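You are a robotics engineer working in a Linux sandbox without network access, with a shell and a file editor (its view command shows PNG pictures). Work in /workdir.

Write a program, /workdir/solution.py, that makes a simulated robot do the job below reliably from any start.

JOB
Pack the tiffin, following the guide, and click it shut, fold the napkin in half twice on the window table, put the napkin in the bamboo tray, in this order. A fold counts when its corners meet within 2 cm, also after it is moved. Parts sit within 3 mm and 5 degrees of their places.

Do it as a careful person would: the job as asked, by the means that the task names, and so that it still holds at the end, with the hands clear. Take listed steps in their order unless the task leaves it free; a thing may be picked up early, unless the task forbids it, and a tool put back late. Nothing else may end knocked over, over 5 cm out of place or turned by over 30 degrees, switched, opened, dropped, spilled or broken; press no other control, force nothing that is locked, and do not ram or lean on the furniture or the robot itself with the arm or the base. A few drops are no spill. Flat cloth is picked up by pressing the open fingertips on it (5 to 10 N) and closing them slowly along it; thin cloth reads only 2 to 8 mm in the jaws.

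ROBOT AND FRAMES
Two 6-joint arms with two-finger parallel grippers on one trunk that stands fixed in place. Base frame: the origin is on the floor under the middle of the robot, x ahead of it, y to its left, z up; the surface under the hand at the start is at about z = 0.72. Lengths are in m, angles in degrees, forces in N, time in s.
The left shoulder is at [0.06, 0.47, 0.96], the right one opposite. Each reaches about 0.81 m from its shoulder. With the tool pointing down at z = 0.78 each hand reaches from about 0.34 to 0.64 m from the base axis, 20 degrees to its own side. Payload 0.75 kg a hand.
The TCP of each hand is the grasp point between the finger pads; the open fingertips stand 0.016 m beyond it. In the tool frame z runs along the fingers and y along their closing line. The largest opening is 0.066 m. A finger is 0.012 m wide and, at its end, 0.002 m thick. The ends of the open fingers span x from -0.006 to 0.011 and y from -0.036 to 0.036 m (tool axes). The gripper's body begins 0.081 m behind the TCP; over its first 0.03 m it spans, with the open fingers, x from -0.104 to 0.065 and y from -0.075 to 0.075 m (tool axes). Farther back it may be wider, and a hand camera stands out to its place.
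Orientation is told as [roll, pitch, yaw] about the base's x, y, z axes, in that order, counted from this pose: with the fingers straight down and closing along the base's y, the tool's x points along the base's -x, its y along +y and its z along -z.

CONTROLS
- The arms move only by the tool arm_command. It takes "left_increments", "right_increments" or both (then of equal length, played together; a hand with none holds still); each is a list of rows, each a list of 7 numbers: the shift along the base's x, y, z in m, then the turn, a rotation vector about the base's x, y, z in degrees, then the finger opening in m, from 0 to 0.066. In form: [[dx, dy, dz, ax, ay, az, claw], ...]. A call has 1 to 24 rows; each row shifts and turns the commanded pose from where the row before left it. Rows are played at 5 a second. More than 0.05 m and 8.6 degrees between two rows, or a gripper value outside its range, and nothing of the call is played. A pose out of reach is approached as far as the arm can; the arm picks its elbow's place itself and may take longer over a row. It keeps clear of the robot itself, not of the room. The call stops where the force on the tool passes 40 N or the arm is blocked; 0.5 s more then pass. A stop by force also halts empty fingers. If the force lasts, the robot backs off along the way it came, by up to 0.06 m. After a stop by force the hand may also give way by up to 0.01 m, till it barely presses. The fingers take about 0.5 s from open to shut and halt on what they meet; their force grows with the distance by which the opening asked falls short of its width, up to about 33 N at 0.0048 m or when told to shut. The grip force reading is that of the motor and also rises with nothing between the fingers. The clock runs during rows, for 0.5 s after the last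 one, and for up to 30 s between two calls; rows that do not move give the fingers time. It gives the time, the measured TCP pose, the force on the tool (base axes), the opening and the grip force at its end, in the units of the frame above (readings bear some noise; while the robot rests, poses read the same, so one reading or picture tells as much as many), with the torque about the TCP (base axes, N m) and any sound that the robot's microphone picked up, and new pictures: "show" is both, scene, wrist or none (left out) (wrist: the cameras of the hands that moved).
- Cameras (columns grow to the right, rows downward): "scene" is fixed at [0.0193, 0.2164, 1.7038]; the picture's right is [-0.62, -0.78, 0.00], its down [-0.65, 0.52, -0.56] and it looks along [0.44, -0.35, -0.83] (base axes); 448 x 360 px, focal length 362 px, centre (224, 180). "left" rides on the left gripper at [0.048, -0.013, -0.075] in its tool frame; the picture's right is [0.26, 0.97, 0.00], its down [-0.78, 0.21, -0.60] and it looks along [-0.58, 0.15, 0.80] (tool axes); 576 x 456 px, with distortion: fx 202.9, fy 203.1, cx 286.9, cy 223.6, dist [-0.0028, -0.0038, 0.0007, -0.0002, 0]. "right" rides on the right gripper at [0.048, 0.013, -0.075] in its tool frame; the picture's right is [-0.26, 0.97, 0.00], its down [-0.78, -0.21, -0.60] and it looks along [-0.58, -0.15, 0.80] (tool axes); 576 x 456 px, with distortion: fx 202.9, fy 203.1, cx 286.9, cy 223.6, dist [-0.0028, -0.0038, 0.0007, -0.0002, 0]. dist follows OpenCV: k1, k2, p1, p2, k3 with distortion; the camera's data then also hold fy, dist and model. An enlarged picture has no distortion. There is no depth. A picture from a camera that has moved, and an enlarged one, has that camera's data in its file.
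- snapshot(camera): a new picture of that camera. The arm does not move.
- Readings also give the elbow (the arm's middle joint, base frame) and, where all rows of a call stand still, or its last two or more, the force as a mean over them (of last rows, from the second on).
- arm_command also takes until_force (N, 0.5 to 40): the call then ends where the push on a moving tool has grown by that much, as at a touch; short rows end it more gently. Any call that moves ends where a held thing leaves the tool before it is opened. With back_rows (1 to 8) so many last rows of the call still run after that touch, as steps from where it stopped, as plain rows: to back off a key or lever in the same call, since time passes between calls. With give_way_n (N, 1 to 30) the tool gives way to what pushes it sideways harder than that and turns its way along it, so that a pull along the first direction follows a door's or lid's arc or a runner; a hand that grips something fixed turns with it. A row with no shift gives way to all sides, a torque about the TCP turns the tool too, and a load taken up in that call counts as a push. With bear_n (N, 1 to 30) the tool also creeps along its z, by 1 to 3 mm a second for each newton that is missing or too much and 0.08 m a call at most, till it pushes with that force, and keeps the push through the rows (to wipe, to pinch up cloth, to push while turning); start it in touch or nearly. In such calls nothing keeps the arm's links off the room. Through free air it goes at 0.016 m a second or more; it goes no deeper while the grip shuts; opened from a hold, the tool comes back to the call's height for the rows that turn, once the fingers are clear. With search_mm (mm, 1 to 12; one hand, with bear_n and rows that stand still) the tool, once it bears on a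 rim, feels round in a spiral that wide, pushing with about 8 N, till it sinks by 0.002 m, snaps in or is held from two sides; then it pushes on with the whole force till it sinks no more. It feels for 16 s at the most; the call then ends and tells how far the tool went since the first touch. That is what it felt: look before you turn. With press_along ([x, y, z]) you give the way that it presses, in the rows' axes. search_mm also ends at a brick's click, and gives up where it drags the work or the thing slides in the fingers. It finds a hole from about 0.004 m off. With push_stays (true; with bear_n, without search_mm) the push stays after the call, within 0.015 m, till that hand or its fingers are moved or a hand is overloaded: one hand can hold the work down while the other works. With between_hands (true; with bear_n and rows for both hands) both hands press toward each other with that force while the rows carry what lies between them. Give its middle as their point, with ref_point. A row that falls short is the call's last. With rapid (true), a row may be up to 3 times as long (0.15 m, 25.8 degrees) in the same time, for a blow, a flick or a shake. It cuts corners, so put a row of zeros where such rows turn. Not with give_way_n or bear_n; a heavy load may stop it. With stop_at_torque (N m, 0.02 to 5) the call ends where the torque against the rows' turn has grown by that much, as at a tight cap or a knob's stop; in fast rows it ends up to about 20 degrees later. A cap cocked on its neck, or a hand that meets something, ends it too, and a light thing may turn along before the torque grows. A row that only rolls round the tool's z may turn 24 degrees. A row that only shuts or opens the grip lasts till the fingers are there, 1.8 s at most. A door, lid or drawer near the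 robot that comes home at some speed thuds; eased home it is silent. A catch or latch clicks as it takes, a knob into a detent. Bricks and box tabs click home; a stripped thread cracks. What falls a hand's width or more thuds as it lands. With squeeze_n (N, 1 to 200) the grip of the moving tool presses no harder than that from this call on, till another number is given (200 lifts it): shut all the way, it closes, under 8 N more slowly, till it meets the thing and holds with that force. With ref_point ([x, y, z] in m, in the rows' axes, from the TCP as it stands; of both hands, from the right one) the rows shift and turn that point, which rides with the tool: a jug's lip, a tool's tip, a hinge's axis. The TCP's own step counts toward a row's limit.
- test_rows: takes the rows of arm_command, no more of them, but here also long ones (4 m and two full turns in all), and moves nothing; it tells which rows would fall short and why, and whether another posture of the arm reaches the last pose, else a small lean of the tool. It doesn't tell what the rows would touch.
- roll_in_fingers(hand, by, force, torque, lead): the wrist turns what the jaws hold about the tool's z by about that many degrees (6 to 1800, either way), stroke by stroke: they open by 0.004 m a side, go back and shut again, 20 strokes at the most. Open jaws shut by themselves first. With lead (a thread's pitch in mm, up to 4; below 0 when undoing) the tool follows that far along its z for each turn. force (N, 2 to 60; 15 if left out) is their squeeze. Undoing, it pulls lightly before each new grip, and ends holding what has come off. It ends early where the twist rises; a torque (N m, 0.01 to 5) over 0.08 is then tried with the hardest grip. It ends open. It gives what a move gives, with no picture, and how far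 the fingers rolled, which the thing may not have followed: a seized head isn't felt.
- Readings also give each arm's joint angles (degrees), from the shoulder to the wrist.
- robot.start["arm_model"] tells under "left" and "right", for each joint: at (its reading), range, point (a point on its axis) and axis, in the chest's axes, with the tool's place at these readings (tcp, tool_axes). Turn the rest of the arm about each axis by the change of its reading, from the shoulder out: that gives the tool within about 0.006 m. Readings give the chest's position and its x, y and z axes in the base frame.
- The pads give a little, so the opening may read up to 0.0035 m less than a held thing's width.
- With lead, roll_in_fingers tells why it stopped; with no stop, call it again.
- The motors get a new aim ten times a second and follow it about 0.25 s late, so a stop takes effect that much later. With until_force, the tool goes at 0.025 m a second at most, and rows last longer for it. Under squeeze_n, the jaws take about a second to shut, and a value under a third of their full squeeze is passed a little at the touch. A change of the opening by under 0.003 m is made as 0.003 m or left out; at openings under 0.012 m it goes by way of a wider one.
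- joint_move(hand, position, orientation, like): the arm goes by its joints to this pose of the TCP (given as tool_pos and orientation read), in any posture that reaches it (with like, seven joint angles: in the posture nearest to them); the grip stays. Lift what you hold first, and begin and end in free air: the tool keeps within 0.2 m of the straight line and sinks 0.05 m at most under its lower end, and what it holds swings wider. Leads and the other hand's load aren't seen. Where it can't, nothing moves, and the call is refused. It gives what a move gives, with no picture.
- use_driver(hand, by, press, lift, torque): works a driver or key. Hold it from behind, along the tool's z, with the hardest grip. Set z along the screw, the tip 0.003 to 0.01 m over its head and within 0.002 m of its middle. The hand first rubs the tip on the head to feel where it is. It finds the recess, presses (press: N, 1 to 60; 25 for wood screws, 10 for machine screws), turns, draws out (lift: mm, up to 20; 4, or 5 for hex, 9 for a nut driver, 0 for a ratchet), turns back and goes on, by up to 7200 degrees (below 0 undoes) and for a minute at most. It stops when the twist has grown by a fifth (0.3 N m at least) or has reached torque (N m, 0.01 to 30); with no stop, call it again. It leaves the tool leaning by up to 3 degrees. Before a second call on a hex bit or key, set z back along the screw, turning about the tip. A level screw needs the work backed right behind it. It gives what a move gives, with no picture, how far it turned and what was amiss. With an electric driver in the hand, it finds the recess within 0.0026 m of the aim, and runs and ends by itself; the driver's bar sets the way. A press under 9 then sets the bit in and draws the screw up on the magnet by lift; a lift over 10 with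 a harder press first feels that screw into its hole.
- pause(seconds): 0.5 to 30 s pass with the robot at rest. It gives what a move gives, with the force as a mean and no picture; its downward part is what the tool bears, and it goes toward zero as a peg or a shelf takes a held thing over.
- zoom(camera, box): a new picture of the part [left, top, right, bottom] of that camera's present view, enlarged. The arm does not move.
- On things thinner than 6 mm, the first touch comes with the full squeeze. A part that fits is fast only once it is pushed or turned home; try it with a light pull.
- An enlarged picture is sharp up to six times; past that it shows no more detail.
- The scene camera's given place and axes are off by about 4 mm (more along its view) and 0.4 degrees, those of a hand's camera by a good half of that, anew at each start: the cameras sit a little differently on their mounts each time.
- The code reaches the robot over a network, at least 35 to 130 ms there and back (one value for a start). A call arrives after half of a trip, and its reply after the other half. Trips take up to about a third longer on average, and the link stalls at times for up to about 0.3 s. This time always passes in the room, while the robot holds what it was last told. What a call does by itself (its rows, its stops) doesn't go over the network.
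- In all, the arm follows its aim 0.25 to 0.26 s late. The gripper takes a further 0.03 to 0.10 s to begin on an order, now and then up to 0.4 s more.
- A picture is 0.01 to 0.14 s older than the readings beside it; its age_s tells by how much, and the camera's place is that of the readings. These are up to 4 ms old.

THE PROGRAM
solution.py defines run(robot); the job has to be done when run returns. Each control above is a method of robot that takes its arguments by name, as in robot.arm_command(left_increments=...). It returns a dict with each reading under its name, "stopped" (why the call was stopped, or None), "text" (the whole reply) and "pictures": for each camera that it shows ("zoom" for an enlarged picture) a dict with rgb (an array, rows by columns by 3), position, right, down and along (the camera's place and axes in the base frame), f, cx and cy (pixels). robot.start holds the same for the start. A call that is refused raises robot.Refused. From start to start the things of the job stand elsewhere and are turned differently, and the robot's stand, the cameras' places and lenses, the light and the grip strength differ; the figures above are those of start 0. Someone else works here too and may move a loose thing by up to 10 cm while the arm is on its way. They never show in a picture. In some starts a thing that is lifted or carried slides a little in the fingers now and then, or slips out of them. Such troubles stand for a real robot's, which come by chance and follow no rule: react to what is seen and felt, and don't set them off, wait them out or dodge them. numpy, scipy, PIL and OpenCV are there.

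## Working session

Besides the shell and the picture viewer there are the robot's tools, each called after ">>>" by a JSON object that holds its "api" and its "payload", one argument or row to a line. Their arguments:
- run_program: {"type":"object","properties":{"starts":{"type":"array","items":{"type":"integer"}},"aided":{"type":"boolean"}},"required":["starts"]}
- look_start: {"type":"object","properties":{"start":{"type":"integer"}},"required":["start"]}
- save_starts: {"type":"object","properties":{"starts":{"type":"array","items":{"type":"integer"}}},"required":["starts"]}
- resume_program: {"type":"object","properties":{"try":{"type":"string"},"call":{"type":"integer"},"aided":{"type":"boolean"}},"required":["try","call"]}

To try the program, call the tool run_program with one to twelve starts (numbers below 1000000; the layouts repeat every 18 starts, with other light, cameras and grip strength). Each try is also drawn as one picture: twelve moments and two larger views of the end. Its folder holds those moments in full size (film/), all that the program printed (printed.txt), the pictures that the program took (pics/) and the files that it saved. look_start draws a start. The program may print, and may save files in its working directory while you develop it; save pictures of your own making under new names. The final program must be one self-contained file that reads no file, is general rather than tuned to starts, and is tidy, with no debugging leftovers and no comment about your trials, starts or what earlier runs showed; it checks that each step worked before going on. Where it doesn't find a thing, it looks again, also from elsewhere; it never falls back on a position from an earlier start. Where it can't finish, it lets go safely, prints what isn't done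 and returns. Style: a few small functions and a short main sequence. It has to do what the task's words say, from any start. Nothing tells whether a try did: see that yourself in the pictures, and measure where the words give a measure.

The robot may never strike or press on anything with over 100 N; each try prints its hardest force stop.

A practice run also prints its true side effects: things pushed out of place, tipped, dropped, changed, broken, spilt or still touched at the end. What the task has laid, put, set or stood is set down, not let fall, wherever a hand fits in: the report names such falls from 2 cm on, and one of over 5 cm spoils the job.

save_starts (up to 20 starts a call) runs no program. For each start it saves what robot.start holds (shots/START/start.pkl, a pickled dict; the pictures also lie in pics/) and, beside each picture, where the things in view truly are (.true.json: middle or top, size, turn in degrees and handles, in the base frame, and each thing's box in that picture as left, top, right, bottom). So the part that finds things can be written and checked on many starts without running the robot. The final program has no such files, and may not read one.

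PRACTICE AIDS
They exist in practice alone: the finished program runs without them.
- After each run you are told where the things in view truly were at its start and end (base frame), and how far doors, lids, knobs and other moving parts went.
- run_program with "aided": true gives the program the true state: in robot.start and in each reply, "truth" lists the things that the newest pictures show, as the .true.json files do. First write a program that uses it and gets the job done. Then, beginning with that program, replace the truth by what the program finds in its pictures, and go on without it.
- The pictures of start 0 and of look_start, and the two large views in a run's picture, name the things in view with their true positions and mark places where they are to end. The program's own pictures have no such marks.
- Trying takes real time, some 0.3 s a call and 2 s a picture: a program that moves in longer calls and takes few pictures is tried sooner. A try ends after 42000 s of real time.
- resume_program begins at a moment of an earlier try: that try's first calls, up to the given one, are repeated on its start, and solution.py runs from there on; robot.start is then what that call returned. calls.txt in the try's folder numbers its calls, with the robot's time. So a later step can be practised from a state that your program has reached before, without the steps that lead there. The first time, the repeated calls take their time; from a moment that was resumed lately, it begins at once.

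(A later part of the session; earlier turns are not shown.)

```bash
cd /workdir && cp src/70_napkin* old/70_napkin_Q.py && python3 - <<'E'
import glob,re
f=glob.glob('src/70_napkin*')[0]; s=open(f).read()
s=s.replace("def table_edge(arm):","@cache\ndef table_edge(arm):")
s=s.replace("""    arm.move(*pose(0, 0.001), step=0.008, within=0.0015)
    arm.grip(0.012, 6, squeeze_n=200)
    arm.grip(0.0)
    arm.grip(0.0)
    DEBUG("face", arm)
    if arm.width < 0.0005:
        raise Mishap("the napkin's corner is not in the fingers")
    sweep({arm: [pose(0.015 * share, 0.005, 1.45 - 1.15 * share) for share in (0, 0.5, 1)]}, 0.01)
""","""    for ahead in (0, -0.004, -0.008):
        arm.move(*pose(ahead, 0.001), step=0.008, within=0.0015)
        arm.grip(0.012, 6, squeeze_n=200)
        arm.grip(0.0)
        arm.grip(0.0)
        DEBUG("face", arm)
        if 0.0005 < arm.width < 0.01:                                 # what is thicker is the table
            return sweep({arm: [pose(ahead + 0.015 * share, 0.005, 1.45 - 1.15 * share) for share in (0, 0.5, 1)]}, 0.01)
        arm.grip(OPEN, 3)
    arm.move(*pose(-0.05, 0))
    raise Mishap("the napkin's corner is not in the fingers")
""")
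s=s.replace("overhang(left, box, near, STUB + 0.007)","overhang(left, box, near, STUB + 0.009)")
s=s.replace("(box.sides[1] / 2 - 0.03)","(box.sides[1] / 2 - 0.017)").replace("np.array([0.372, -0.005, TABLE_Z])","np.array([0.372, 0.018, TABLE_Z])")
a=s.index('def good_ridge('); b=s.index('def carry(')
s=s[:a]+'''def good_ridge(arm, red):
    """Whether a pinch has taken up as much cloth as it should."""
    view = look(arm)
    behind, ahead = (wrap(stripes(view, arm.tip + side * 0.04 * red, red, 0.021) - side * 0.056, CHECKS) for side in (-1, 1))
    DEBUG("gathered", arm, behind, ahead, 0)
    return arm.width > 0.0008 and abs(ahead - behind) < 0.007


'''+s[b:]
s=s.replace("for strict in (True, False, False):","for _ in range(3):").replace("good_ridge(arm, red, strict)","good_ridge(arm, red)")
open(f,'w').write(s)
f=glob.glob('src/10_head*')[0]; s=open(f).read()
s=s.replace("from itertools","from functools import cache\nfrom itertools"); open(f,'w').write(s)
E
cat t_common.py t_h.py t55.py > t.py; ./build.sh t.py; DRY=1 python3 dry.py 10 | grep "TROU\|mish\|dry\|rror" | cut -c1-170; grep -n "def retire" -A16 src/*; ls runs/171_start67/film; python3 -c "
import cv2,glob,numpy as np
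f=sorted(glob.glob('runs/171_start67/film/*'))
cv2.imwrite('a.png',cv2.imread([x for x in f if '/07_' in x][0]))"; python3 --version
```

```text
TROUBLE the napkin does not lie folded in the tray
dry ok 353.6000000000001 215
src/55_survey.py:54:def retire(arm):
src/55_survey.py-55-    """Let go of anything still held just over the table, and park."""
src/55_survey.py-56-    try:
src/55_survey.py-57-        if arm.opening < 0.005 and 0.0005 < arm.width:
src/55_survey.py-58-            arm.robot.arm_command(**{f"{arm.side}_increments": [[0, 0, -0.02, 0, 0, 0, 0]] * 16}, until_force=12)
src/55_survey.py-59-            arm.read(arm.robot.pause(seconds=0.5))
src/55_survey.py-60-            arm.grip(min(arm.width + 0.015, OPEN), 3)
src/55_survey.py-61-            lift_off([arm], 0.016)
src/55_survey.py-62-        park(arm)
src/55_survey.py-63-    except (Trouble, arm.robot.Refused) as trouble:
src/55_survey.py-64-        print(f"The {arm.side} hand is not parked ({trouble})")
src/55_survey.py-65-
src/55_survey.py-66-
src/55_survey.py-67-# Per view: its place, the hand's turn and lean in degrees, the opening.
src/55_survey.py-68-TABLE_VIEWS = {"right": [(0.36, 0.0, 0.9, -90, 0, 0.066), (0.36, 0.04, 0.92, 40, 0, 0.066)],
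src/55_survey.py-69-               "left": [(0.36, 0.02, 0.96, -90, 0, 0.066), (0.45, 0.06, 0.9, -120, 0, 0.04), (0.33, -0.06, 0.92, -50, 15, 0.066),
src/55_survey.py-70-                        (0.33, 0.08, 0.95, 0, 0, 0.04), (0.38, 0.12, 0.86, 70, 0, 0.066)]}
00_0s.png
01_39s.png
02_82s.png
03_119s.png
04_165s.png
05_254s.png
06_353s.png
07_540s.png
08_641s.png
09_739s.png
10_914s.png
11_1026s.png
Python 3.13.15
```

View /workdir/a.png

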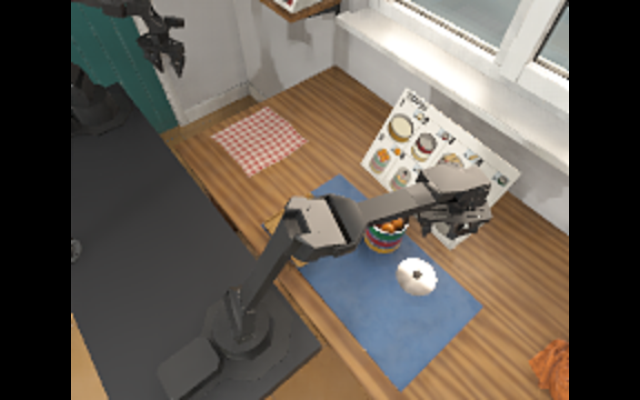

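>>> {"api": "run_program", "payload": {
  "starts": [69,70,75,76,77,78,79,80,82,83],
  "aided": true
}}

```text
start 69: the program ran to its end; ended at 458 s after 295 calls; force stops 0; side effects: none; picture: runs/172_start69/film.png
truly, at the start (base frame, m): yellow rice tin middle [0.58, -0.415, 0.752], turned -90.0 degrees; roti roll middle [0.344, -0.415, 0.739], turned 0.0 degrees; roti roll middle [0.404, -0.443, 0.739], turned 84.0 degrees; roti roll middle [0.464, -0.415, 0.739], turned 0.0 degrees; laddoo sweet middle [0.631, -0.101, 0.737], turned -37.0 degrees; laddoo sweet middle [0.551, -0.28, 0.747], turned -90.0 degrees; laddoo sweet middle [0.547, -0.199, 0.747], turned -94.0 degrees; laddoo sweet middle [0.606, -0.213, 0.747], turned -109.0 degrees; red tiffin tin middle [0.385, -0.552, 0.752], turned -90.0 degrees; green tiffin tin middle [0.47, -0.678, 0.755], turned -90.0 degrees; tiffin lid middle [0.57, -0.565, 0.744], turned -90.0 degrees; napkin middle [0.506, 0.154, 0.72], its own corners [[0.379, 0.296, 0.721], [0.364, 0.037, 0.721], [0.626, 0.018, 0.721], [0.641, 0.277, 0.722]], 100% lying open; tray top [0.41, -0.215, 0.733], turned 88.0 degrees; blue board middle [0.485, -0.44, 0.724], turned -90.0 degrees; bamboo tray middle [0.41, -0.215, 0.739], turned 88.0 degrees
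truly, at the end (base frame, m): yellow rice tin middle [0.58, -0.415, 0.752], turned -90.0 degrees; roti roll middle [0.344, -0.415, 0.739], turned 0.0 degrees; roti roll middle [0.404, -0.443, 0.739], turned 84.0 degrees; roti roll middle [0.464, -0.415, 0.739], turned 0.0 degrees; laddoo sweet middle [0.631, -0.101, 0.737], turned -37.0 degrees; laddoo sweet middle [0.551, -0.28, 0.747], turned -90.0 degrees; laddoo sweet middle [0.547, -0.199, 0.747], turned -94.0 degrees; laddoo sweet middle [0.606, -0.213, 0.747], turned -109.0 degrees; red tiffin tin middle [0.385, -0.552, 0.752], turned -90.0 degrees; green tiffin tin middle [0.47, -0.678, 0.755], turned -90.0 degrees; tiffin lid middle [0.57, -0.565, 0.744], turned -90.0 degrees; napkin middle [0.41, -0.209, 0.738], its own corners [[0.353, -0.146, 0.736], [0.355, -0.144, 0.734], [0.354, -0.144, 0.735], [0.357, -0.142, 0.736]], 26% lying open; tray top [0.409, -0.217, 0.733], turned 89.0 degrees; bamboo tray middle [0.409, -0.217, 0.739], turned 89.0 degrees; blue board middle [0.485, -0.44, 0.724], turned -90.0 degrees
near 0.264 box [504,154] -4 [260,257] box [425,79] -5 [256,259] l-4r-2 l-1 w 2.9 2.2 <l-1,33,n0> <r-0,31,n0> hang [-2,-7] 
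  F1 [[-1,-3],[-2,3]]
box [132,261] table 349 0.5 19 slid [-10,6] face 2.0 [19,21] back [[-3,-2],[-2,3]] end 1 w2.2 far [452,162] -52 d91 far [451,160] -51 d80 far [451,161] -51 d47 moved [2,-5] b19 set [[-18,7,18],[-16,2,22]] up [[2,2,1],[4,-2,1]] 
  F2 [[2,2,1],[4,-2,1]] MAX 6
box [372,168] 123 [130,133] slid [0,-1] face 2.7 M7 before M8 passed 2.8 M7 tray [-1,0] 0.92 laid M11 TRAY [[-2,1,2],[2,-2,2]] MAX 6 [1,8,-1] 0.26 t=450
in tray [129,130] [-3,-8]

start 70: the program ran to its end; ended at 473 s after 330 calls; force stops 0; side effects: none; picture: runs/172_start70/film.png
truly, at the start (base frame, m): yellow rice tin middle [0.526, -0.457, 0.752], turned -180.0 degrees; roti roll middle [0.296, -0.444, 0.739], turned 0.0 degrees; roti roll middle [0.356, -0.445, 0.739], turned 0.0 degrees; roti roll middle [0.41, -0.428, 0.739], turned 27.0 degrees; laddoo sweet middle [0.54, -0.228, 0.747], turned -100.0 degrees; laddoo sweet middle [0.504, -0.311, 0.747], turned -90.0 degrees; laddoo sweet middle [0.596, -0.217, 0.747], turned 10.0 degrees; laddoo sweet middle [0.562, -0.353, 0.747], turned -152.0 degrees; red tiffin tin middle [0.336, -0.582, 0.752], turned -90.0 degrees; green tiffin tin middle [0.42, -0.708, 0.755], turned -90.0 degrees; tiffin lid middle [0.52, -0.596, 0.744], turned -90.0 degrees; napkin middle [0.43, 0.123, 0.72], its own corners [[0.311, 0.272, 0.721], [0.281, 0.014, 0.721], [0.542, -0.019, 0.721], [0.572, 0.239, 0.722]], 100% lying open; window table top [0.605, -0.45, 0.72], turned -90.0 degrees; tray top [0.37, -0.272, 0.733], turned -90.0 degrees; blue board middle [0.436, -0.47, 0.724], turned -90.0 degrees; bamboo tray middle [0.37, -0.272, 0.739], turned -90.0 degrees
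truly, at the end (base frame, m): yellow rice tin middle [0.526, -0.457, 0.752], turned -180.0 degrees; roti roll middle [0.296, -0.444, 0.739], turned 0.0 degrees; roti roll middle [0.356, -0.445, 0.739], turned 0.0 degrees; roti roll middle [0.41, -0.427, 0.739], turned 27.0 degrees; laddoo sweet middle [0.54, -0.228, 0.747], turned -100.0 degrees; laddoo sweet middle [0.504, -0.311, 0.747], turned -90.0 degrees; laddoo sweet middle [0.596, -0.217, 0.747], turned 10.0 degrees; laddoo sweet middle [0.562, -0.353, 0.747], turned -152.0 degrees; red tiffin tin middle [0.336, -0.582, 0.752], turned -90.0 degrees; green tiffin tin middle [0.42, -0.708, 0.755], turned -90.0 degrees; tiffin lid middle [0.52, -0.596, 0.744], turned -90.0 degrees; napkin middle [0.374, -0.264, 0.737], its own corners [[0.308, -0.214, 0.736], [0.31, -0.204, 0.734], [0.31, -0.202, 0.734], [0.312, -0.206, 0.736]], 27% lying open; window table top [0.605, -0.45, 0.72], turned -90.0 degrees; tray top [0.37, -0.272, 0.733], turned -90.0 degrees; bamboo tray middle [0.37, -0.272, 0.739], turned -90.0 degrees; blue board middle [0.436, -0.47, 0.724], turned -90.0 degrees
near 0.222 box [437,125] -6 [263,258] l-4r-2 l+5 l+0 w 1.9 1.9 <l-1,35,n0> <r-1,31,n0> hang [-5,-6] 
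  F1 [[0,-2],[-2,2]]
box [131,259] table 300 1.0 10 slid [-10,5] face 1.9 [13,15] back [[-2,-1],[0,1]] end -5 w4.1 end 1 w7.0 far [455,155] -54 d92 far [458,149] -57 d86 far [459,149] -57 d48 moved [5,-8] b15 set [[-25,4,18],[-23,3,21]] up [[-4,0,2],[-2,0,1]] 
  F2 [[-4,0,2],[-2,0,1]] MAX 6
box [382,154] 125 [131,132] slid [5,-8] slid [0,1] face 2.6 M9 before M10 passed 2.9 M11 tray [2,-5] 0.94 laid M18 TRAY [[-11,2,2],[-3,-2,2]] MAX 12 [4,8,-2] 0.27 t=464
in tray [130,135] [-6,-10]

start 75: the program ran to its end; ended at 434 s after 279 calls; force stops 0; side effects: none; picture: runs/172_start75/film.png
truly, at the start (base frame, m): yellow rice tin middle [0.53, -0.465, 0.752], turned -90.0 degrees; roti roll middle [0.294, -0.465, 0.739], turned 0.0 degrees; roti roll middle [0.354, -0.465, 0.739], turned 0.0 degrees; roti roll middle [0.426, -0.442, 0.739], turned 148.0 degrees; laddoo sweet middle [0.501, -0.255, 0.747], turned -90.0 degrees; laddoo sweet middle [0.501, -0.33, 0.747], turned -90.0 degrees; laddoo sweet middle [0.593, -0.206, 0.747], turned 36.0 degrees; laddoo sweet middle [0.569, -0.33, 0.747], turned -90.0 degrees; red tiffin tin middle [0.335, -0.602, 0.752], turned -90.0 degrees; green tiffin tin middle [0.42, -0.728, 0.755], turned -90.0 degrees; tiffin lid middle [0.52, -0.615, 0.744], turned -90.0 degrees; napkin middle [0.433, 0.092, 0.72], its own corners [[0.309, 0.237, 0.721], [0.288, -0.022, 0.721], [0.55, -0.046, 0.721], [0.571, 0.213, 0.722]], 100% lying open; tray top [0.367, -0.265, 0.733], turned -88.0 degrees; bamboo tray middle [0.367, -0.265, 0.739], turned -88.0 degrees; blue board middle [0.435, -0.49, 0.724], turned -90.0 degrees
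truly, at the end (base frame, m): yellow rice tin middle [0.53, -0.465, 0.752], turned -90.0 degrees; roti roll middle [0.294, -0.465, 0.739], turned 0.0 degrees; roti roll middle [0.354, -0.465, 0.739], turned 0.0 degrees; roti roll middle [0.426, -0.442, 0.739], turned 148.0 degrees; laddoo sweet middle [0.501, -0.255, 0.747], turned -90.0 degrees; laddoo sweet middle [0.501, -0.33, 0.747], turned -90.0 degrees; laddoo sweet middle [0.593, -0.206, 0.747], turned 35.0 degrees; laddoo sweet middle [0.569, -0.33, 0.747], turned -90.0 degrees; red tiffin tin middle [0.335, -0.602, 0.752], turned -90.0 degrees; green tiffin tin middle [0.42, -0.728, 0.755], turned -90.0 degrees; tiffin lid middle [0.52, -0.615, 0.744], turned -90.0 degrees; napkin middle [0.368, -0.264, 0.738], its own corners [[0.307, -0.205, 0.736], [0.312, -0.197, 0.734], [0.312, -0.197, 0.735], [0.31, -0.201, 0.736]], 28% lying open; tray top [0.367, -0.265, 0.733], turned -88.0 degrees; bamboo tray middle [0.367, -0.265, 0.739], turned -88.0 degrees; blue board middle [0.435, -0.49, 0.724], turned -90.0 degrees
near 0.218 box [436,93] -5 [258,259] l-3r-3 l+2 w 2.2 2.0 <l+1,32,n0> <r-0,30,n0> hang [-2,-8] 
  F1 [[-1,-5],[-3,1]]
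box [132,260] table 299 0.0 13 slid [-11,5] face 2.0 [19,22] back [[-4,-2],[-1,2]] end -1 w2.6 far [463,142] -57 d110 far [463,142] -57 d79 far [462,142] -57 d48 moved [5,-14] b13 set [[-27,9,17],[-26,5,21]] up [[-7,8,1],[-3,5,1]] 
  F2 [[-7,8,1],[-3,5,1]] MAX 11
box [386,142] 130 [129,136] slid [0,-1] face 2.8 M15 before M16 passed 3.2 M16 tray [-1,-1] 0.91 laid M10 TRAY [[-8,5,2],[-4,2,2]] MAX 10 [1,1,-1] 0.28 t=425
in tray [131,131] [-3,-2]

start 76: the program ran to its end; ended at 407 s after 267 calls; force stops 0; side effects: none; picture: runs/172_start76/film.png
truly, at the start (base frame, m): yellow rice tin middle [0.528, -0.429, 0.752], turned -90.0 degrees; roti roll middle [0.309, -0.409, 0.739], turned 97.0 degrees; roti roll middle [0.431, -0.532, 0.739], turned -172.0 degrees; roti roll middle [0.412, -0.43, 0.739], turned 0.0 degrees; laddoo sweet middle [0.498, -0.22, 0.747], turned -90.0 degrees; laddoo sweet middle [0.498, -0.295, 0.747], turned -90.0 degrees; laddoo sweet middle [0.593, -0.217, 0.747], turned 163.0 degrees; laddoo sweet middle [0.593, -0.297, 0.747], turned -177.0 degrees; red tiffin tin middle [0.333, -0.567, 0.752], turned -90.0 degrees; green tiffin tin middle [0.419, -0.693, 0.755], turned -90.0 degrees; tiffin lid middle [0.518, -0.579, 0.744], turned -90.0 degrees; napkin middle [0.361, 0.124, 0.72], its own corners [[0.215, 0.247, 0.721], [0.236, -0.013, 0.721], [0.498, 0.005, 0.721], [0.477, 0.264, 0.722]], 100% lying open; window table top [0.605, -0.45, 0.72], turned -90.0 degrees; tray top [0.364, -0.257, 0.733], turned -90.0 degrees; bamboo tray middle [0.364, -0.257, 0.739], turned -90.0 degrees; blue board middle [0.433, -0.455, 0.724], turned -90.0 degrees
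truly, at the end (base frame, m): yellow rice tin middle [0.528, -0.429, 0.752], turned -90.0 degrees; roti roll middle [0.309, -0.409, 0.739], turned 97.0 degrees; roti roll middle [0.431, -0.532, 0.739], turned -172.0 degrees; roti roll middle [0.412, -0.43, 0.739], turned 0.0 degrees; laddoo sweet middle [0.498, -0.22, 0.747], turned -90.0 degrees; laddoo sweet middle [0.498, -0.295, 0.747], turned -90.0 degrees; laddoo sweet middle [0.593, -0.217, 0.747], turned 163.0 degrees; laddoo sweet middle [0.593, -0.297, 0.747], turned -177.0 degrees; red tiffin tin middle [0.333, -0.567, 0.752], turned -90.0 degrees; green tiffin tin middle [0.419, -0.693, 0.755], turned -90.0 degrees; tiffin lid middle [0.518, -0.579, 0.744], turned -90.0 degrees; napkin middle [0.357, -0.26, 0.737], its own corners [[0.298, -0.204, 0.736], [0.3, -0.194, 0.734], [0.299, -0.191, 0.735], [0.299, -0.201, 0.736]], 26% lying open; window table top [0.605, -0.45, 0.72], turned -90.0 degrees; tray top [0.364, -0.257, 0.733], turned -90.0 degrees; bamboo tray middle [0.364, -0.257, 0.739], turned -90.0 degrees; blue board middle [0.433, -0.455, 0.724], turned -90.0 degrees
near 0.215 box [367,125] 4 [254,255] l-1r-0 w 3.2 2.4 <l-1,37,n0> <r-1,32,n0> hang [-3,-5] 
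  F1 [[1,0],[0,2]]
box [133,260] table 300 0.5 18 slid [-9,6] face 2.1 [17,17] back [[-1,-1],[0,2]] end 6 w7.3 far [467,153] -57 d106 far [475,134] -69 d99 far [475,133] -69 d49 moved [6,-7] b7 set [[-25,0,26],[-23,-3,27]] up [[-5,-1,1],[-1,-2,1]] 
  F2 [[-5,-1,1],[-1,-2,1]] MAX 8
box [401,148] 118 [134,133] slid [2,-3] face 2.8 M10 before M9 passed 3.2 M9 tray [-1,-4] 0.98 laid M15 TRAY [[-11,2,2],[-8,1,2]] MAX 13 [-7,-3,-2] 0.26 t=398
in tray [128,136] [5,0]

start 77: the program ran to its end; ended at 380 s after 245 calls; force stops 0; side effects: none; picture: runs/172_start77/film.png
truly, at the start (base frame, m): yellow rice tin middle [0.549, -0.444, 0.752], turned -105.0 degrees; roti roll middle [0.294, -0.465, 0.739], turned 0.0 degrees; roti roll middle [0.353, -0.445, 0.739], turned -95.0 degrees; roti roll middle [0.414, -0.465, 0.739], turned 0.0 degrees; laddoo sweet middle [0.514, -0.217, 0.747], turned 164.0 degrees; laddoo sweet middle [0.501, -0.33, 0.747], turned -90.0 degrees; laddoo sweet middle [0.569, -0.255, 0.747], turned -90.0 degrees; laddoo sweet middle [0.599, -0.312, 0.747], turned -76.0 degrees; red tiffin tin middle [0.335, -0.602, 0.752], turned -90.0 degrees; green tiffin tin middle [0.42, -0.728, 0.755], turned -90.0 degrees; tiffin lid middle [0.52, -0.615, 0.744], turned -90.0 degrees; napkin middle [0.371, 0.098, 0.72], its own corners [[0.254, 0.249, 0.721], [0.221, -0.009, 0.721], [0.481, -0.046, 0.721], [0.514, 0.212, 0.722]], 100% lying open; tray top [0.367, -0.292, 0.733], turned -90.0 degrees; bamboo tray middle [0.367, -0.292, 0.739], turned -90.0 degrees; blue board middle [0.435, -0.49, 0.724], turned -90.0 degrees
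truly, at the end (base frame, m): yellow rice tin middle [0.549, -0.444, 0.752], turned -105.0 degrees; roti roll middle [0.294, -0.465, 0.739], turned 0.0 degrees; roti roll middle [0.353, -0.445, 0.739], turned -95.0 degrees; roti roll middle [0.414, -0.465, 0.739], turned 0.0 degrees; laddoo sweet middle [0.514, -0.217, 0.747], turned 164.0 degrees; laddoo sweet middle [0.501, -0.33, 0.747], turned -90.0 degrees; laddoo sweet middle [0.569, -0.255, 0.747], turned -90.0 degrees; laddoo sweet middle [0.599, -0.312, 0.747], turned -76.0 degrees; red tiffin tin middle [0.335, -0.602, 0.752], turned -90.0 degrees; green tiffin tin middle [0.42, -0.728, 0.755], turned -90.0 degrees; tiffin lid middle [0.52, -0.615, 0.744], turned -90.0 degrees; napkin middle [0.346, 0.276, 0.721], its own corners [[0.395, 0.321, 0.691], [0.404, 0.313, 0.702], [0.403, 0.318, 0.678], [0.402, 0.322, 0.68]], 23% lying open; tray top [0.367, -0.292, 0.733], turned -90.0 degrees; bamboo tray middle [0.367, -0.292, 0.739], turned -90.0 degrees; blue board middle [0.435, -0.49, 0.724], turned -90.0 degrees
near 0.219 box [378,102] -7 [257,257] l-2r+1 w 3.2 2.6 <l-1,35,n0> <r-2,31,n0> hang [-16,-2] 
  F1 [[3,15],[2,10]]
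box [126,262] table 301 0.5 9 slid [-9,5] face 1.6 [18,16] back [[8,12],[6,8]] end 2 w9.0 far [454,141] -59 d106 far [457,135] -65 d87 far [458,134] -65 d50 moved [2,-7] b13 set [[-20,0,28],[-22,14,22]] up [[-2,-2,3],[0,13,1]] 
  F2 [[-2,-2,3],[0,13,1]] MAX 24
box [379,151] 118 [130,136] slid [1,-7] slid [11,-3] slid [3,-5] napkin: the napkin does not slide to the table's edge; trying again
TROUBLE stop

start 78: the program ran to its end; ended at 426 s after 277 calls; force stops 0; side effects: none; picture: runs/172_start78/film.png
truly, at the start (base frame, m): yellow rice tin middle [0.53, -0.465, 0.752], turned -90.0 degrees; roti roll middle [0.301, -0.484, 0.739], turned -146.0 degrees; roti roll middle [0.354, -0.465, 0.739], turned 0.0 degrees; roti roll middle [0.414, -0.465, 0.739], turned 0.0 degrees; laddoo sweet middle [0.501, -0.255, 0.747], turned -90.0 degrees; laddoo sweet middle [0.501, -0.33, 0.747], turned -90.0 degrees; laddoo sweet middle [0.569, -0.255, 0.747], turned -90.0 degrees; laddoo sweet middle [0.569, -0.33, 0.747], turned -90.0 degrees; red tiffin tin middle [0.335, -0.602, 0.752], turned -90.0 degrees; green tiffin tin middle [0.42, -0.728, 0.755], turned -90.0 degrees; tiffin lid middle [0.52, -0.615, 0.744], turned -90.0 degrees; napkin middle [0.429, 0.079, 0.72], its own corners [[0.319, 0.235, 0.721], [0.274, -0.021, 0.721], [0.532, -0.07, 0.721], [0.577, 0.185, 0.722]], 100% lying open; tray top [0.367, -0.292, 0.733], turned -90.0 degrees; bamboo tray middle [0.367, -0.292, 0.739], turned -90.0 degrees; blue board middle [0.435, -0.49, 0.724], turned -90.0 degrees
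truly, at the end (base frame, m): yellow rice tin middle [0.53, -0.465, 0.752], turned -90.0 degrees; roti roll middle [0.301, -0.484, 0.739], turned -146.0 degrees; roti roll middle [0.354, -0.465, 0.739], turned 0.0 degrees; roti roll middle [0.414, -0.465, 0.739], turned 0.0 degrees; laddoo sweet middle [0.501, -0.255, 0.747], turned -90.0 degrees; laddoo sweet middle [0.501, -0.33, 0.747], turned -90.0 degrees; laddoo sweet middle [0.569, -0.255, 0.747], turned -90.0 degrees; laddoo sweet middle [0.569, -0.33, 0.747], turned -90.0 degrees; red tiffin tin middle [0.335, -0.602, 0.752], turned -90.0 degrees; green tiffin tin middle [0.42, -0.728, 0.755], turned -90.0 degrees; tiffin lid middle [0.52, -0.615, 0.744], turned -90.0 degrees; napkin middle [0.372, -0.285, 0.737], its own corners [[0.309, -0.235, 0.736], [0.311, -0.22, 0.734], [0.311, -0.219, 0.734], [0.318, -0.223, 0.736]], 27% lying open; tray top [0.367, -0.292, 0.733], turned -90.0 degrees; bamboo tray middle [0.367, -0.292, 0.739], turned -90.0 degrees; blue board middle [0.435, -0.49, 0.724], turned -90.0 degrees
near 0.217 box [434,82] -10 [257,258] l+4r-1 l-3 w 2.0 2.0 <l+0,37,n0> <r-1,33,n0> hang [-2,-7] 
  F1 [[0,-3],[-2,2]]
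box [132,260] table 302 0.5 15 slid [-10,3] face 2.0 [14,15] back [[-2,-2],[-1,2]] end 1 w7.5 far [446,145] -55 d104 far [446,145] -55 d80 far [448,140] -55 d54 moved [5,-3] b17 set [[-22,1,15],[-19,-3,20]] up [[-15,4,4],[-3,-5,1]] 
  F2 [[-15,4,4],[-3,-5,1]] MAX 17
box [375,146] 121 [133,135] slid [0,-1] face 2.7 M15 before M16 passed 3.1 M16 tray [0,-5] 0.98 laid M18 TRAY [[-16,2,2],[-3,-7,2]] MAX 16 [5,7,-2] 0.27 t=417
in tray [130,134] [-7,-9]

start 79: the program ran to its end; ended at 428 s after 278 calls; force stops 0; side effects: none; picture: runs/172_start79/film.png
truly, at the start (base frame, m): yellow rice tin middle [0.525, -0.463, 0.752], turned -90.0 degrees; roti roll middle [0.289, -0.462, 0.739], turned 0.0 degrees; roti roll middle [0.339, -0.478, 0.739], turned -157.0 degrees; roti roll middle [0.409, -0.462, 0.739], turned 0.0 degrees; laddoo sweet middle [0.497, -0.253, 0.747], turned -90.0 degrees; laddoo sweet middle [0.497, -0.328, 0.747], turned -90.0 degrees; laddoo sweet middle [0.565, -0.253, 0.747], turned -90.0 degrees; laddoo sweet middle [0.565, -0.328, 0.747], turned -90.0 degrees; red tiffin tin middle [0.329, -0.599, 0.752], turned -90.0 degrees; green tiffin tin middle [0.414, -0.725, 0.755], turned -90.0 degrees; tiffin lid middle [0.514, -0.613, 0.744], turned -90.0 degrees; napkin middle [0.403, 0.103, 0.72], its own corners [[0.305, 0.267, 0.721], [0.24, 0.015, 0.721], [0.494, -0.054, 0.721], [0.559, 0.198, 0.722]], 100% lying open; window table top [0.605, -0.45, 0.72], turned -90.0 degrees; tray top [0.363, -0.289, 0.733], turned -90.0 degrees; bamboo tray middle [0.363, -0.289, 0.739], turned -90.0 degrees; blue board middle [0.43, -0.488, 0.724], turned -90.0 degrees
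truly, at the end (base frame, m): yellow rice tin middle [0.525, -0.463, 0.752], turned -90.0 degrees; roti roll middle [0.289, -0.462, 0.739], turned 0.0 degrees; roti roll middle [0.339, -0.478, 0.739], turned -157.0 degrees; roti roll middle [0.409, -0.462, 0.739], turned 0.0 degrees; laddoo sweet middle [0.497, -0.253, 0.747], turned -90.0 degrees; laddoo sweet middle [0.497, -0.328, 0.747], turned -90.0 degrees; laddoo sweet middle [0.565, -0.253, 0.747], turned -90.0 degrees; laddoo sweet middle [0.565, -0.328, 0.747], turned -90.0 degrees; red tiffin tin middle [0.329, -0.599, 0.752], turned -90.0 degrees; green tiffin tin middle [0.414, -0.725, 0.755], turned -90.0 degrees; tiffin lid middle [0.514, -0.613, 0.744], turned -90.0 degrees; napkin middle [0.368, -0.282, 0.737], its own corners [[0.307, -0.224, 0.737], [0.321, -0.231, 0.733], [0.307, -0.217, 0.734], [0.31, -0.219, 0.737]], 27% lying open; window table top [0.605, -0.45, 0.72], turned -90.0 degrees; tray top [0.363, -0.289, 0.733], turned -90.0 degrees; bamboo tray middle [0.363, -0.289, 0.739], turned -90.0 degrees; blue board middle [0.43, -0.488, 0.724], turned -90.0 degrees
near 0.216 box [410,103] -15 [259,257] l-4r-1 l+3 w 2.2 2.2 <l-0,32,n0> <r-1,33,n0> hang [-3,-5] 
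  F1 [[0,-1],[-2,2]]
box [133,259] table 298 0.0 20 slid [-7,4] face 2.0 [13,16] back [[-2,0],[-1,3]] end 1 w2.0 far [467,143] -57 d111 far [472,134] -63 d89 far [472,133] -63 d48 moved [1,-10] b9 set [[-23,5,18],[-21,5,21]] up [[-2,2,2],[1,2,0]] 
  F2 [[-2,2,2],[1,2,0]] MAX 6
box [392,154] 114 [132,134] slid [-2,1] face 3.2 M25 before M22 passed 2.9 M23 tray [1,-4] 0.87 laid M22 TRAY [[0,7,3],[5,4,3]] MAX 20 [5,7,-2] 0.27 t=419
in tray [131,133] [-7,-9]

start 80: the program ran to its end; ended at 429 s after 266 calls; force stops 0; side effects: none; picture: runs/172_start80/film.png
truly, at the start (base frame, m): yellow rice tin middle [0.53, -0.465, 0.752], turned -90.0 degrees; roti roll middle [0.286, -0.484, 0.739], turned 3.0 degrees; roti roll middle [0.354, -0.465, 0.739], turned 0.0 degrees; roti roll middle [0.414, -0.465, 0.739], turned 0.0 degrees; laddoo sweet middle [0.456, -0.22, 0.747], turned -20.0 degrees; laddoo sweet middle [0.501, -0.33, 0.747], turned -90.0 degrees; laddoo sweet middle [0.566, -0.212, 0.747], turned 37.0 degrees; laddoo sweet middle [0.534, -0.274, 0.747], turned 173.0 degrees; red tiffin tin middle [0.335, -0.602, 0.752], turned -90.0 degrees; green tiffin tin middle [0.42, -0.728, 0.755], turned -90.0 degrees; tiffin lid middle [0.52, -0.615, 0.744], turned -90.0 degrees; napkin middle [0.398, 0.098, 0.72], its own corners [[0.26, 0.229, 0.721], [0.266, -0.031, 0.721], [0.529, -0.029, 0.721], [0.523, 0.231, 0.722]], 100% lying open; tray top [0.314, -0.304, 0.733], turned -88.0 degrees; bamboo tray middle [0.314, -0.304, 0.739], turned -88.0 degrees; blue board middle [0.435, -0.49, 0.724], turned -90.0 degrees
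truly, at the end (base frame, m): yellow rice tin middle [0.53, -0.465, 0.752], turned -90.0 degrees; roti roll middle [0.286, -0.484, 0.739], turned 3.0 degrees; roti roll middle [0.354, -0.465, 0.739], turned 0.0 degrees; roti roll middle [0.414, -0.465, 0.739], turned 0.0 degrees; laddoo sweet middle [0.456, -0.22, 0.747], turned -20.0 degrees; laddoo sweet middle [0.501, -0.33, 0.747], turned -90.0 degrees; laddoo sweet middle [0.566, -0.212, 0.747], turned 37.0 degrees; laddoo sweet middle [0.534, -0.274, 0.747], turned 172.0 degrees; red tiffin tin middle [0.335, -0.602, 0.752], turned -90.0 degrees; green tiffin tin middle [0.42, -0.728, 0.755], turned -90.0 degrees; tiffin lid middle [0.52, -0.615, 0.744], turned -90.0 degrees; napkin middle [0.32, -0.298, 0.737], its own corners [[0.255, -0.245, 0.736], [0.257, -0.237, 0.734], [0.257, -0.236, 0.735], [0.259, -0.24, 0.736]], 27% lying open; tray top [0.314, -0.304, 0.733], turned -88.0 degrees; bamboo tray middle [0.314, -0.304, 0.739], turned -88.0 degrees; blue board middle [0.435, -0.49, 0.724], turned -90.0 degrees
near 0.215 box [407,97] 1 [256,259] l+3r+2 w 2.8 1.7 <l+1,32,n0> <r-1,32,n0> hang [-4,-8] 
  F1 [[2,-2],[-1,1]]
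box [132,260] table 298 0.0 21 slid [-4,-1] face 2.0 [16,16] back [[-1,-2],[0,2]] end 0 w2.2 far [447,159] -54 d91 far [447,159] -55 d80 far [446,158] -55 d48 moved [1,-6] b19 set [[-20,2,19],[-19,3,20]] up [[-5,3,1],[-3,1,1]] 
  F2 [[-5,3,1],[-3,1,1]] MAX 7
box [365,164] 126 [132,133] slid [0,-1] face 2.8 M9 before M8 passed 3.1 M8 tray [1,-4] 0.83 laid M14 TRAY [[-8,2,2],[-4,-2,2]] MAX 9 [6,6,-2] 0.27 t=419
in tray [130,133] [-9,-8]

start 82: the program ran to its end; ended at 452 s after 296 calls; force stops 0; side effects: none; picture: runs/172_start82/film.png
truly, at the start (base frame, m): yellow rice tin middle [0.535, -0.452, 0.752], turned -88.0 degrees; roti roll middle [0.299, -0.459, 0.739], turned 2.0 degrees; roti roll middle [0.359, -0.457, 0.739], turned 2.0 degrees; roti roll middle [0.406, -0.439, 0.739], turned 9.0 degrees; laddoo sweet middle [0.5, -0.243, 0.747], turned -88.0 degrees; laddoo sweet middle [0.512, -0.302, 0.747], turned 120.0 degrees; laddoo sweet middle [0.584, -0.214, 0.747], turned -130.0 degrees; laddoo sweet middle [0.574, -0.297, 0.747], turned 79.0 degrees; red tiffin tin middle [0.343, -0.595, 0.752], turned -88.0 degrees; green tiffin tin middle [0.432, -0.718, 0.755], turned -88.0 degrees; tiffin lid middle [0.529, -0.603, 0.744], turned -88.0 degrees; napkin middle [0.437, 0.136, 0.72], its own corners [[0.295, 0.264, 0.721], [0.307, 0.004, 0.721], [0.57, 0.013, 0.721], [0.558, 0.272, 0.722]], 100% lying open; tray top [0.367, -0.284, 0.733], turned -88.0 degrees; bamboo tray middle [0.367, -0.284, 0.739], turned -88.0 degrees; blue board middle [0.44, -0.48, 0.724], turned -88.0 degrees
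truly, at the end (base frame, m): yellow rice tin middle [0.535, -0.452, 0.752], turned -88.0 degrees; roti roll middle [0.299, -0.459, 0.739], turned 2.0 degrees; roti roll middle [0.359, -0.457, 0.739], turned 2.0 degrees; roti roll middle [0.406, -0.439, 0.739], turned 9.0 degrees; laddoo sweet middle [0.5, -0.243, 0.747], turned -88.0 degrees; laddoo sweet middle [0.512, -0.302, 0.747], turned 120.0 degrees; laddoo sweet middle [0.584, -0.214, 0.747], turned -130.0 degrees; laddoo sweet middle [0.574, -0.297, 0.747], turned 79.0 degrees; red tiffin tin middle [0.343, -0.595, 0.752], turned -88.0 degrees; green tiffin tin middle [0.432, -0.718, 0.755], turned -88.0 degrees; tiffin lid middle [0.529, -0.603, 0.744], turned -88.0 degrees; napkin middle [0.363, -0.28, 0.737], its own corners [[0.304, -0.226, 0.744], [0.304, -0.225, 0.733], [0.303, -0.214, 0.735], [0.303, -0.218, 0.742]], 29% lying open; tray top [0.367, -0.284, 0.733], turned -88.0 degrees; bamboo tray middle [0.367, -0.284, 0.739], turned -88.0 degrees; blue board middle [0.44, -0.48, 0.724], turned -88.0 degrees
near 0.221 box [445,132] 2 [262,260] l+1r+5 r-3 w 2.1 2.0 <l-1,32,n0> <r-2,31,n0> hang [-4,-5] 
  F1 [[2,2],[0,2]]
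box [133,261] table 297 0.0 9 slid [-9,4] face 2.0 [15,15] back [[1,1],[1,2]] end 2 w2.2 far [487,151] -52 d116 far [497,132] -63 d99 far [499,130] -63 d51 moved [2,-7] b2 set [[-20,2,24],[-19,-2,21]] up [[3,-3,3],[6,-5,2]] 
  F2 [[3,-3,3],[6,-5,2]] MAX 12
box [421,155] 111 [133,134] slid [8,-26] slid [8,-1] face 4.3 M31 before M29 passed 2.7 M27 tray [2,-3] 0.98 laid M23 TRAY [[-7,0,10],[2,0,8]] MAX 15 [-4,4,-2] 0.29 t=443
in tray [134,135] [4,-4]

start 83: the program ran to its end; ended at 416 s after 263 calls; force stops 0; side effects: none; picture: runs/172_start83/film.png
truly, at the start (base frame, m): yellow rice tin middle [0.526, -0.451, 0.752], turned -93.0 degrees; roti roll middle [0.298, -0.412, 0.739], turned 3.0 degrees; roti roll middle [0.35, -0.441, 0.739], turned -3.0 degrees; roti roll middle [0.411, -0.468, 0.739], turned -149.0 degrees; laddoo sweet middle [0.513, -0.22, 0.747], turned 91.0 degrees; laddoo sweet middle [0.508, -0.284, 0.747], turned -31.0 degrees; laddoo sweet middle [0.577, -0.244, 0.747], turned -93.0 degrees; laddoo sweet middle [0.572, -0.319, 0.747], turned -93.0 degrees; red tiffin tin middle [0.323, -0.577, 0.752], turned -93.0 degrees; green tiffin tin middle [0.401, -0.708, 0.755], turned -93.0 degrees; tiffin lid middle [0.507, -0.601, 0.744], turned -93.0 degrees; napkin middle [0.433, 0.131, 0.72], its own corners [[0.308, 0.275, 0.721], [0.289, 0.016, 0.721], [0.551, -0.006, 0.721], [0.57, 0.253, 0.722]], 100% lying open; window table top [0.605, -0.45, 0.72], turned -90.0 degrees; tray top [0.373, -0.269, 0.733], turned -93.0 degrees; bamboo tray middle [0.373, -0.269, 0.739], turned -93.0 degrees; blue board middle [0.429, -0.471, 0.724], turned -93.0 degrees
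truly, at the end (base frame, m): yellow rice tin middle [0.526, -0.451, 0.752], turned -93.0 degrees; roti roll middle [0.298, -0.412, 0.739], turned 3.0 degrees; roti roll middle [0.35, -0.441, 0.739], turned -3.0 degrees; roti roll middle [0.411, -0.468, 0.739], turned -149.0 degrees; laddoo sweet middle [0.513, -0.22, 0.747], turned 91.0 degrees; laddoo sweet middle [0.508, -0.284, 0.747], turned -31.0 degrees; laddoo sweet middle [0.577, -0.244, 0.747], turned -93.0 degrees; laddoo sweet middle [0.572, -0.319, 0.747], turned -93.0 degrees; red tiffin tin middle [0.323, -0.577, 0.752], turned -93.0 degrees; green tiffin tin middle [0.401, -0.708, 0.755], turned -93.0 degrees; tiffin lid middle [0.507, -0.601, 0.744], turned -93.0 degrees; napkin middle [0.371, -0.263, 0.737], its own corners [[0.316, -0.202, 0.736], [0.319, -0.191, 0.734], [0.32, -0.191, 0.734], [0.323, -0.197, 0.737]], 27% lying open; window table top [0.605, -0.45, 0.72], turned -90.0 degrees; tray top [0.373, -0.269, 0.733], turned -93.0 degrees; bamboo tray middle [0.373, -0.269, 0.739], turned -93.0 degrees; blue board middle [0.429, -0.471, 0.724], turned -93.0 degrees
near 0.210 box [442,127] -4 [266,259] l+1r+2 w 2.0 2.3 <l-1,34,n0> <r-0,31,n0> hang [-3,-7] 
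  F1 [[2,-1],[-2,-2]]
box [131,260] table 295 0.0 15 slid [-7,6] face 2.0 [15,15] back [[0,0],[0,0]] end 16 w2.0 far [477,162] -50 d104 far [480,165] -49 d79 far [480,165] -49 d48 moved [3,-8] b15 set [[-23,5,20],[-22,2,21]] up [[-8,5,1],[-5,1,1]] 
  F2 [[-8,5,1],[-5,1,1]] MAX 9
box [408,163] 121 [134,136] slid [-10,2] face 3.5 M13 before M11 passed 2.7 M10 tray [1,-5] 0.76 laid M18 TRAY [[-11,3,2],[-6,-4,3]] MAX 12 [-2,6,-2] 0.27 t=407
in tray [130,135] [-1,-8]
```

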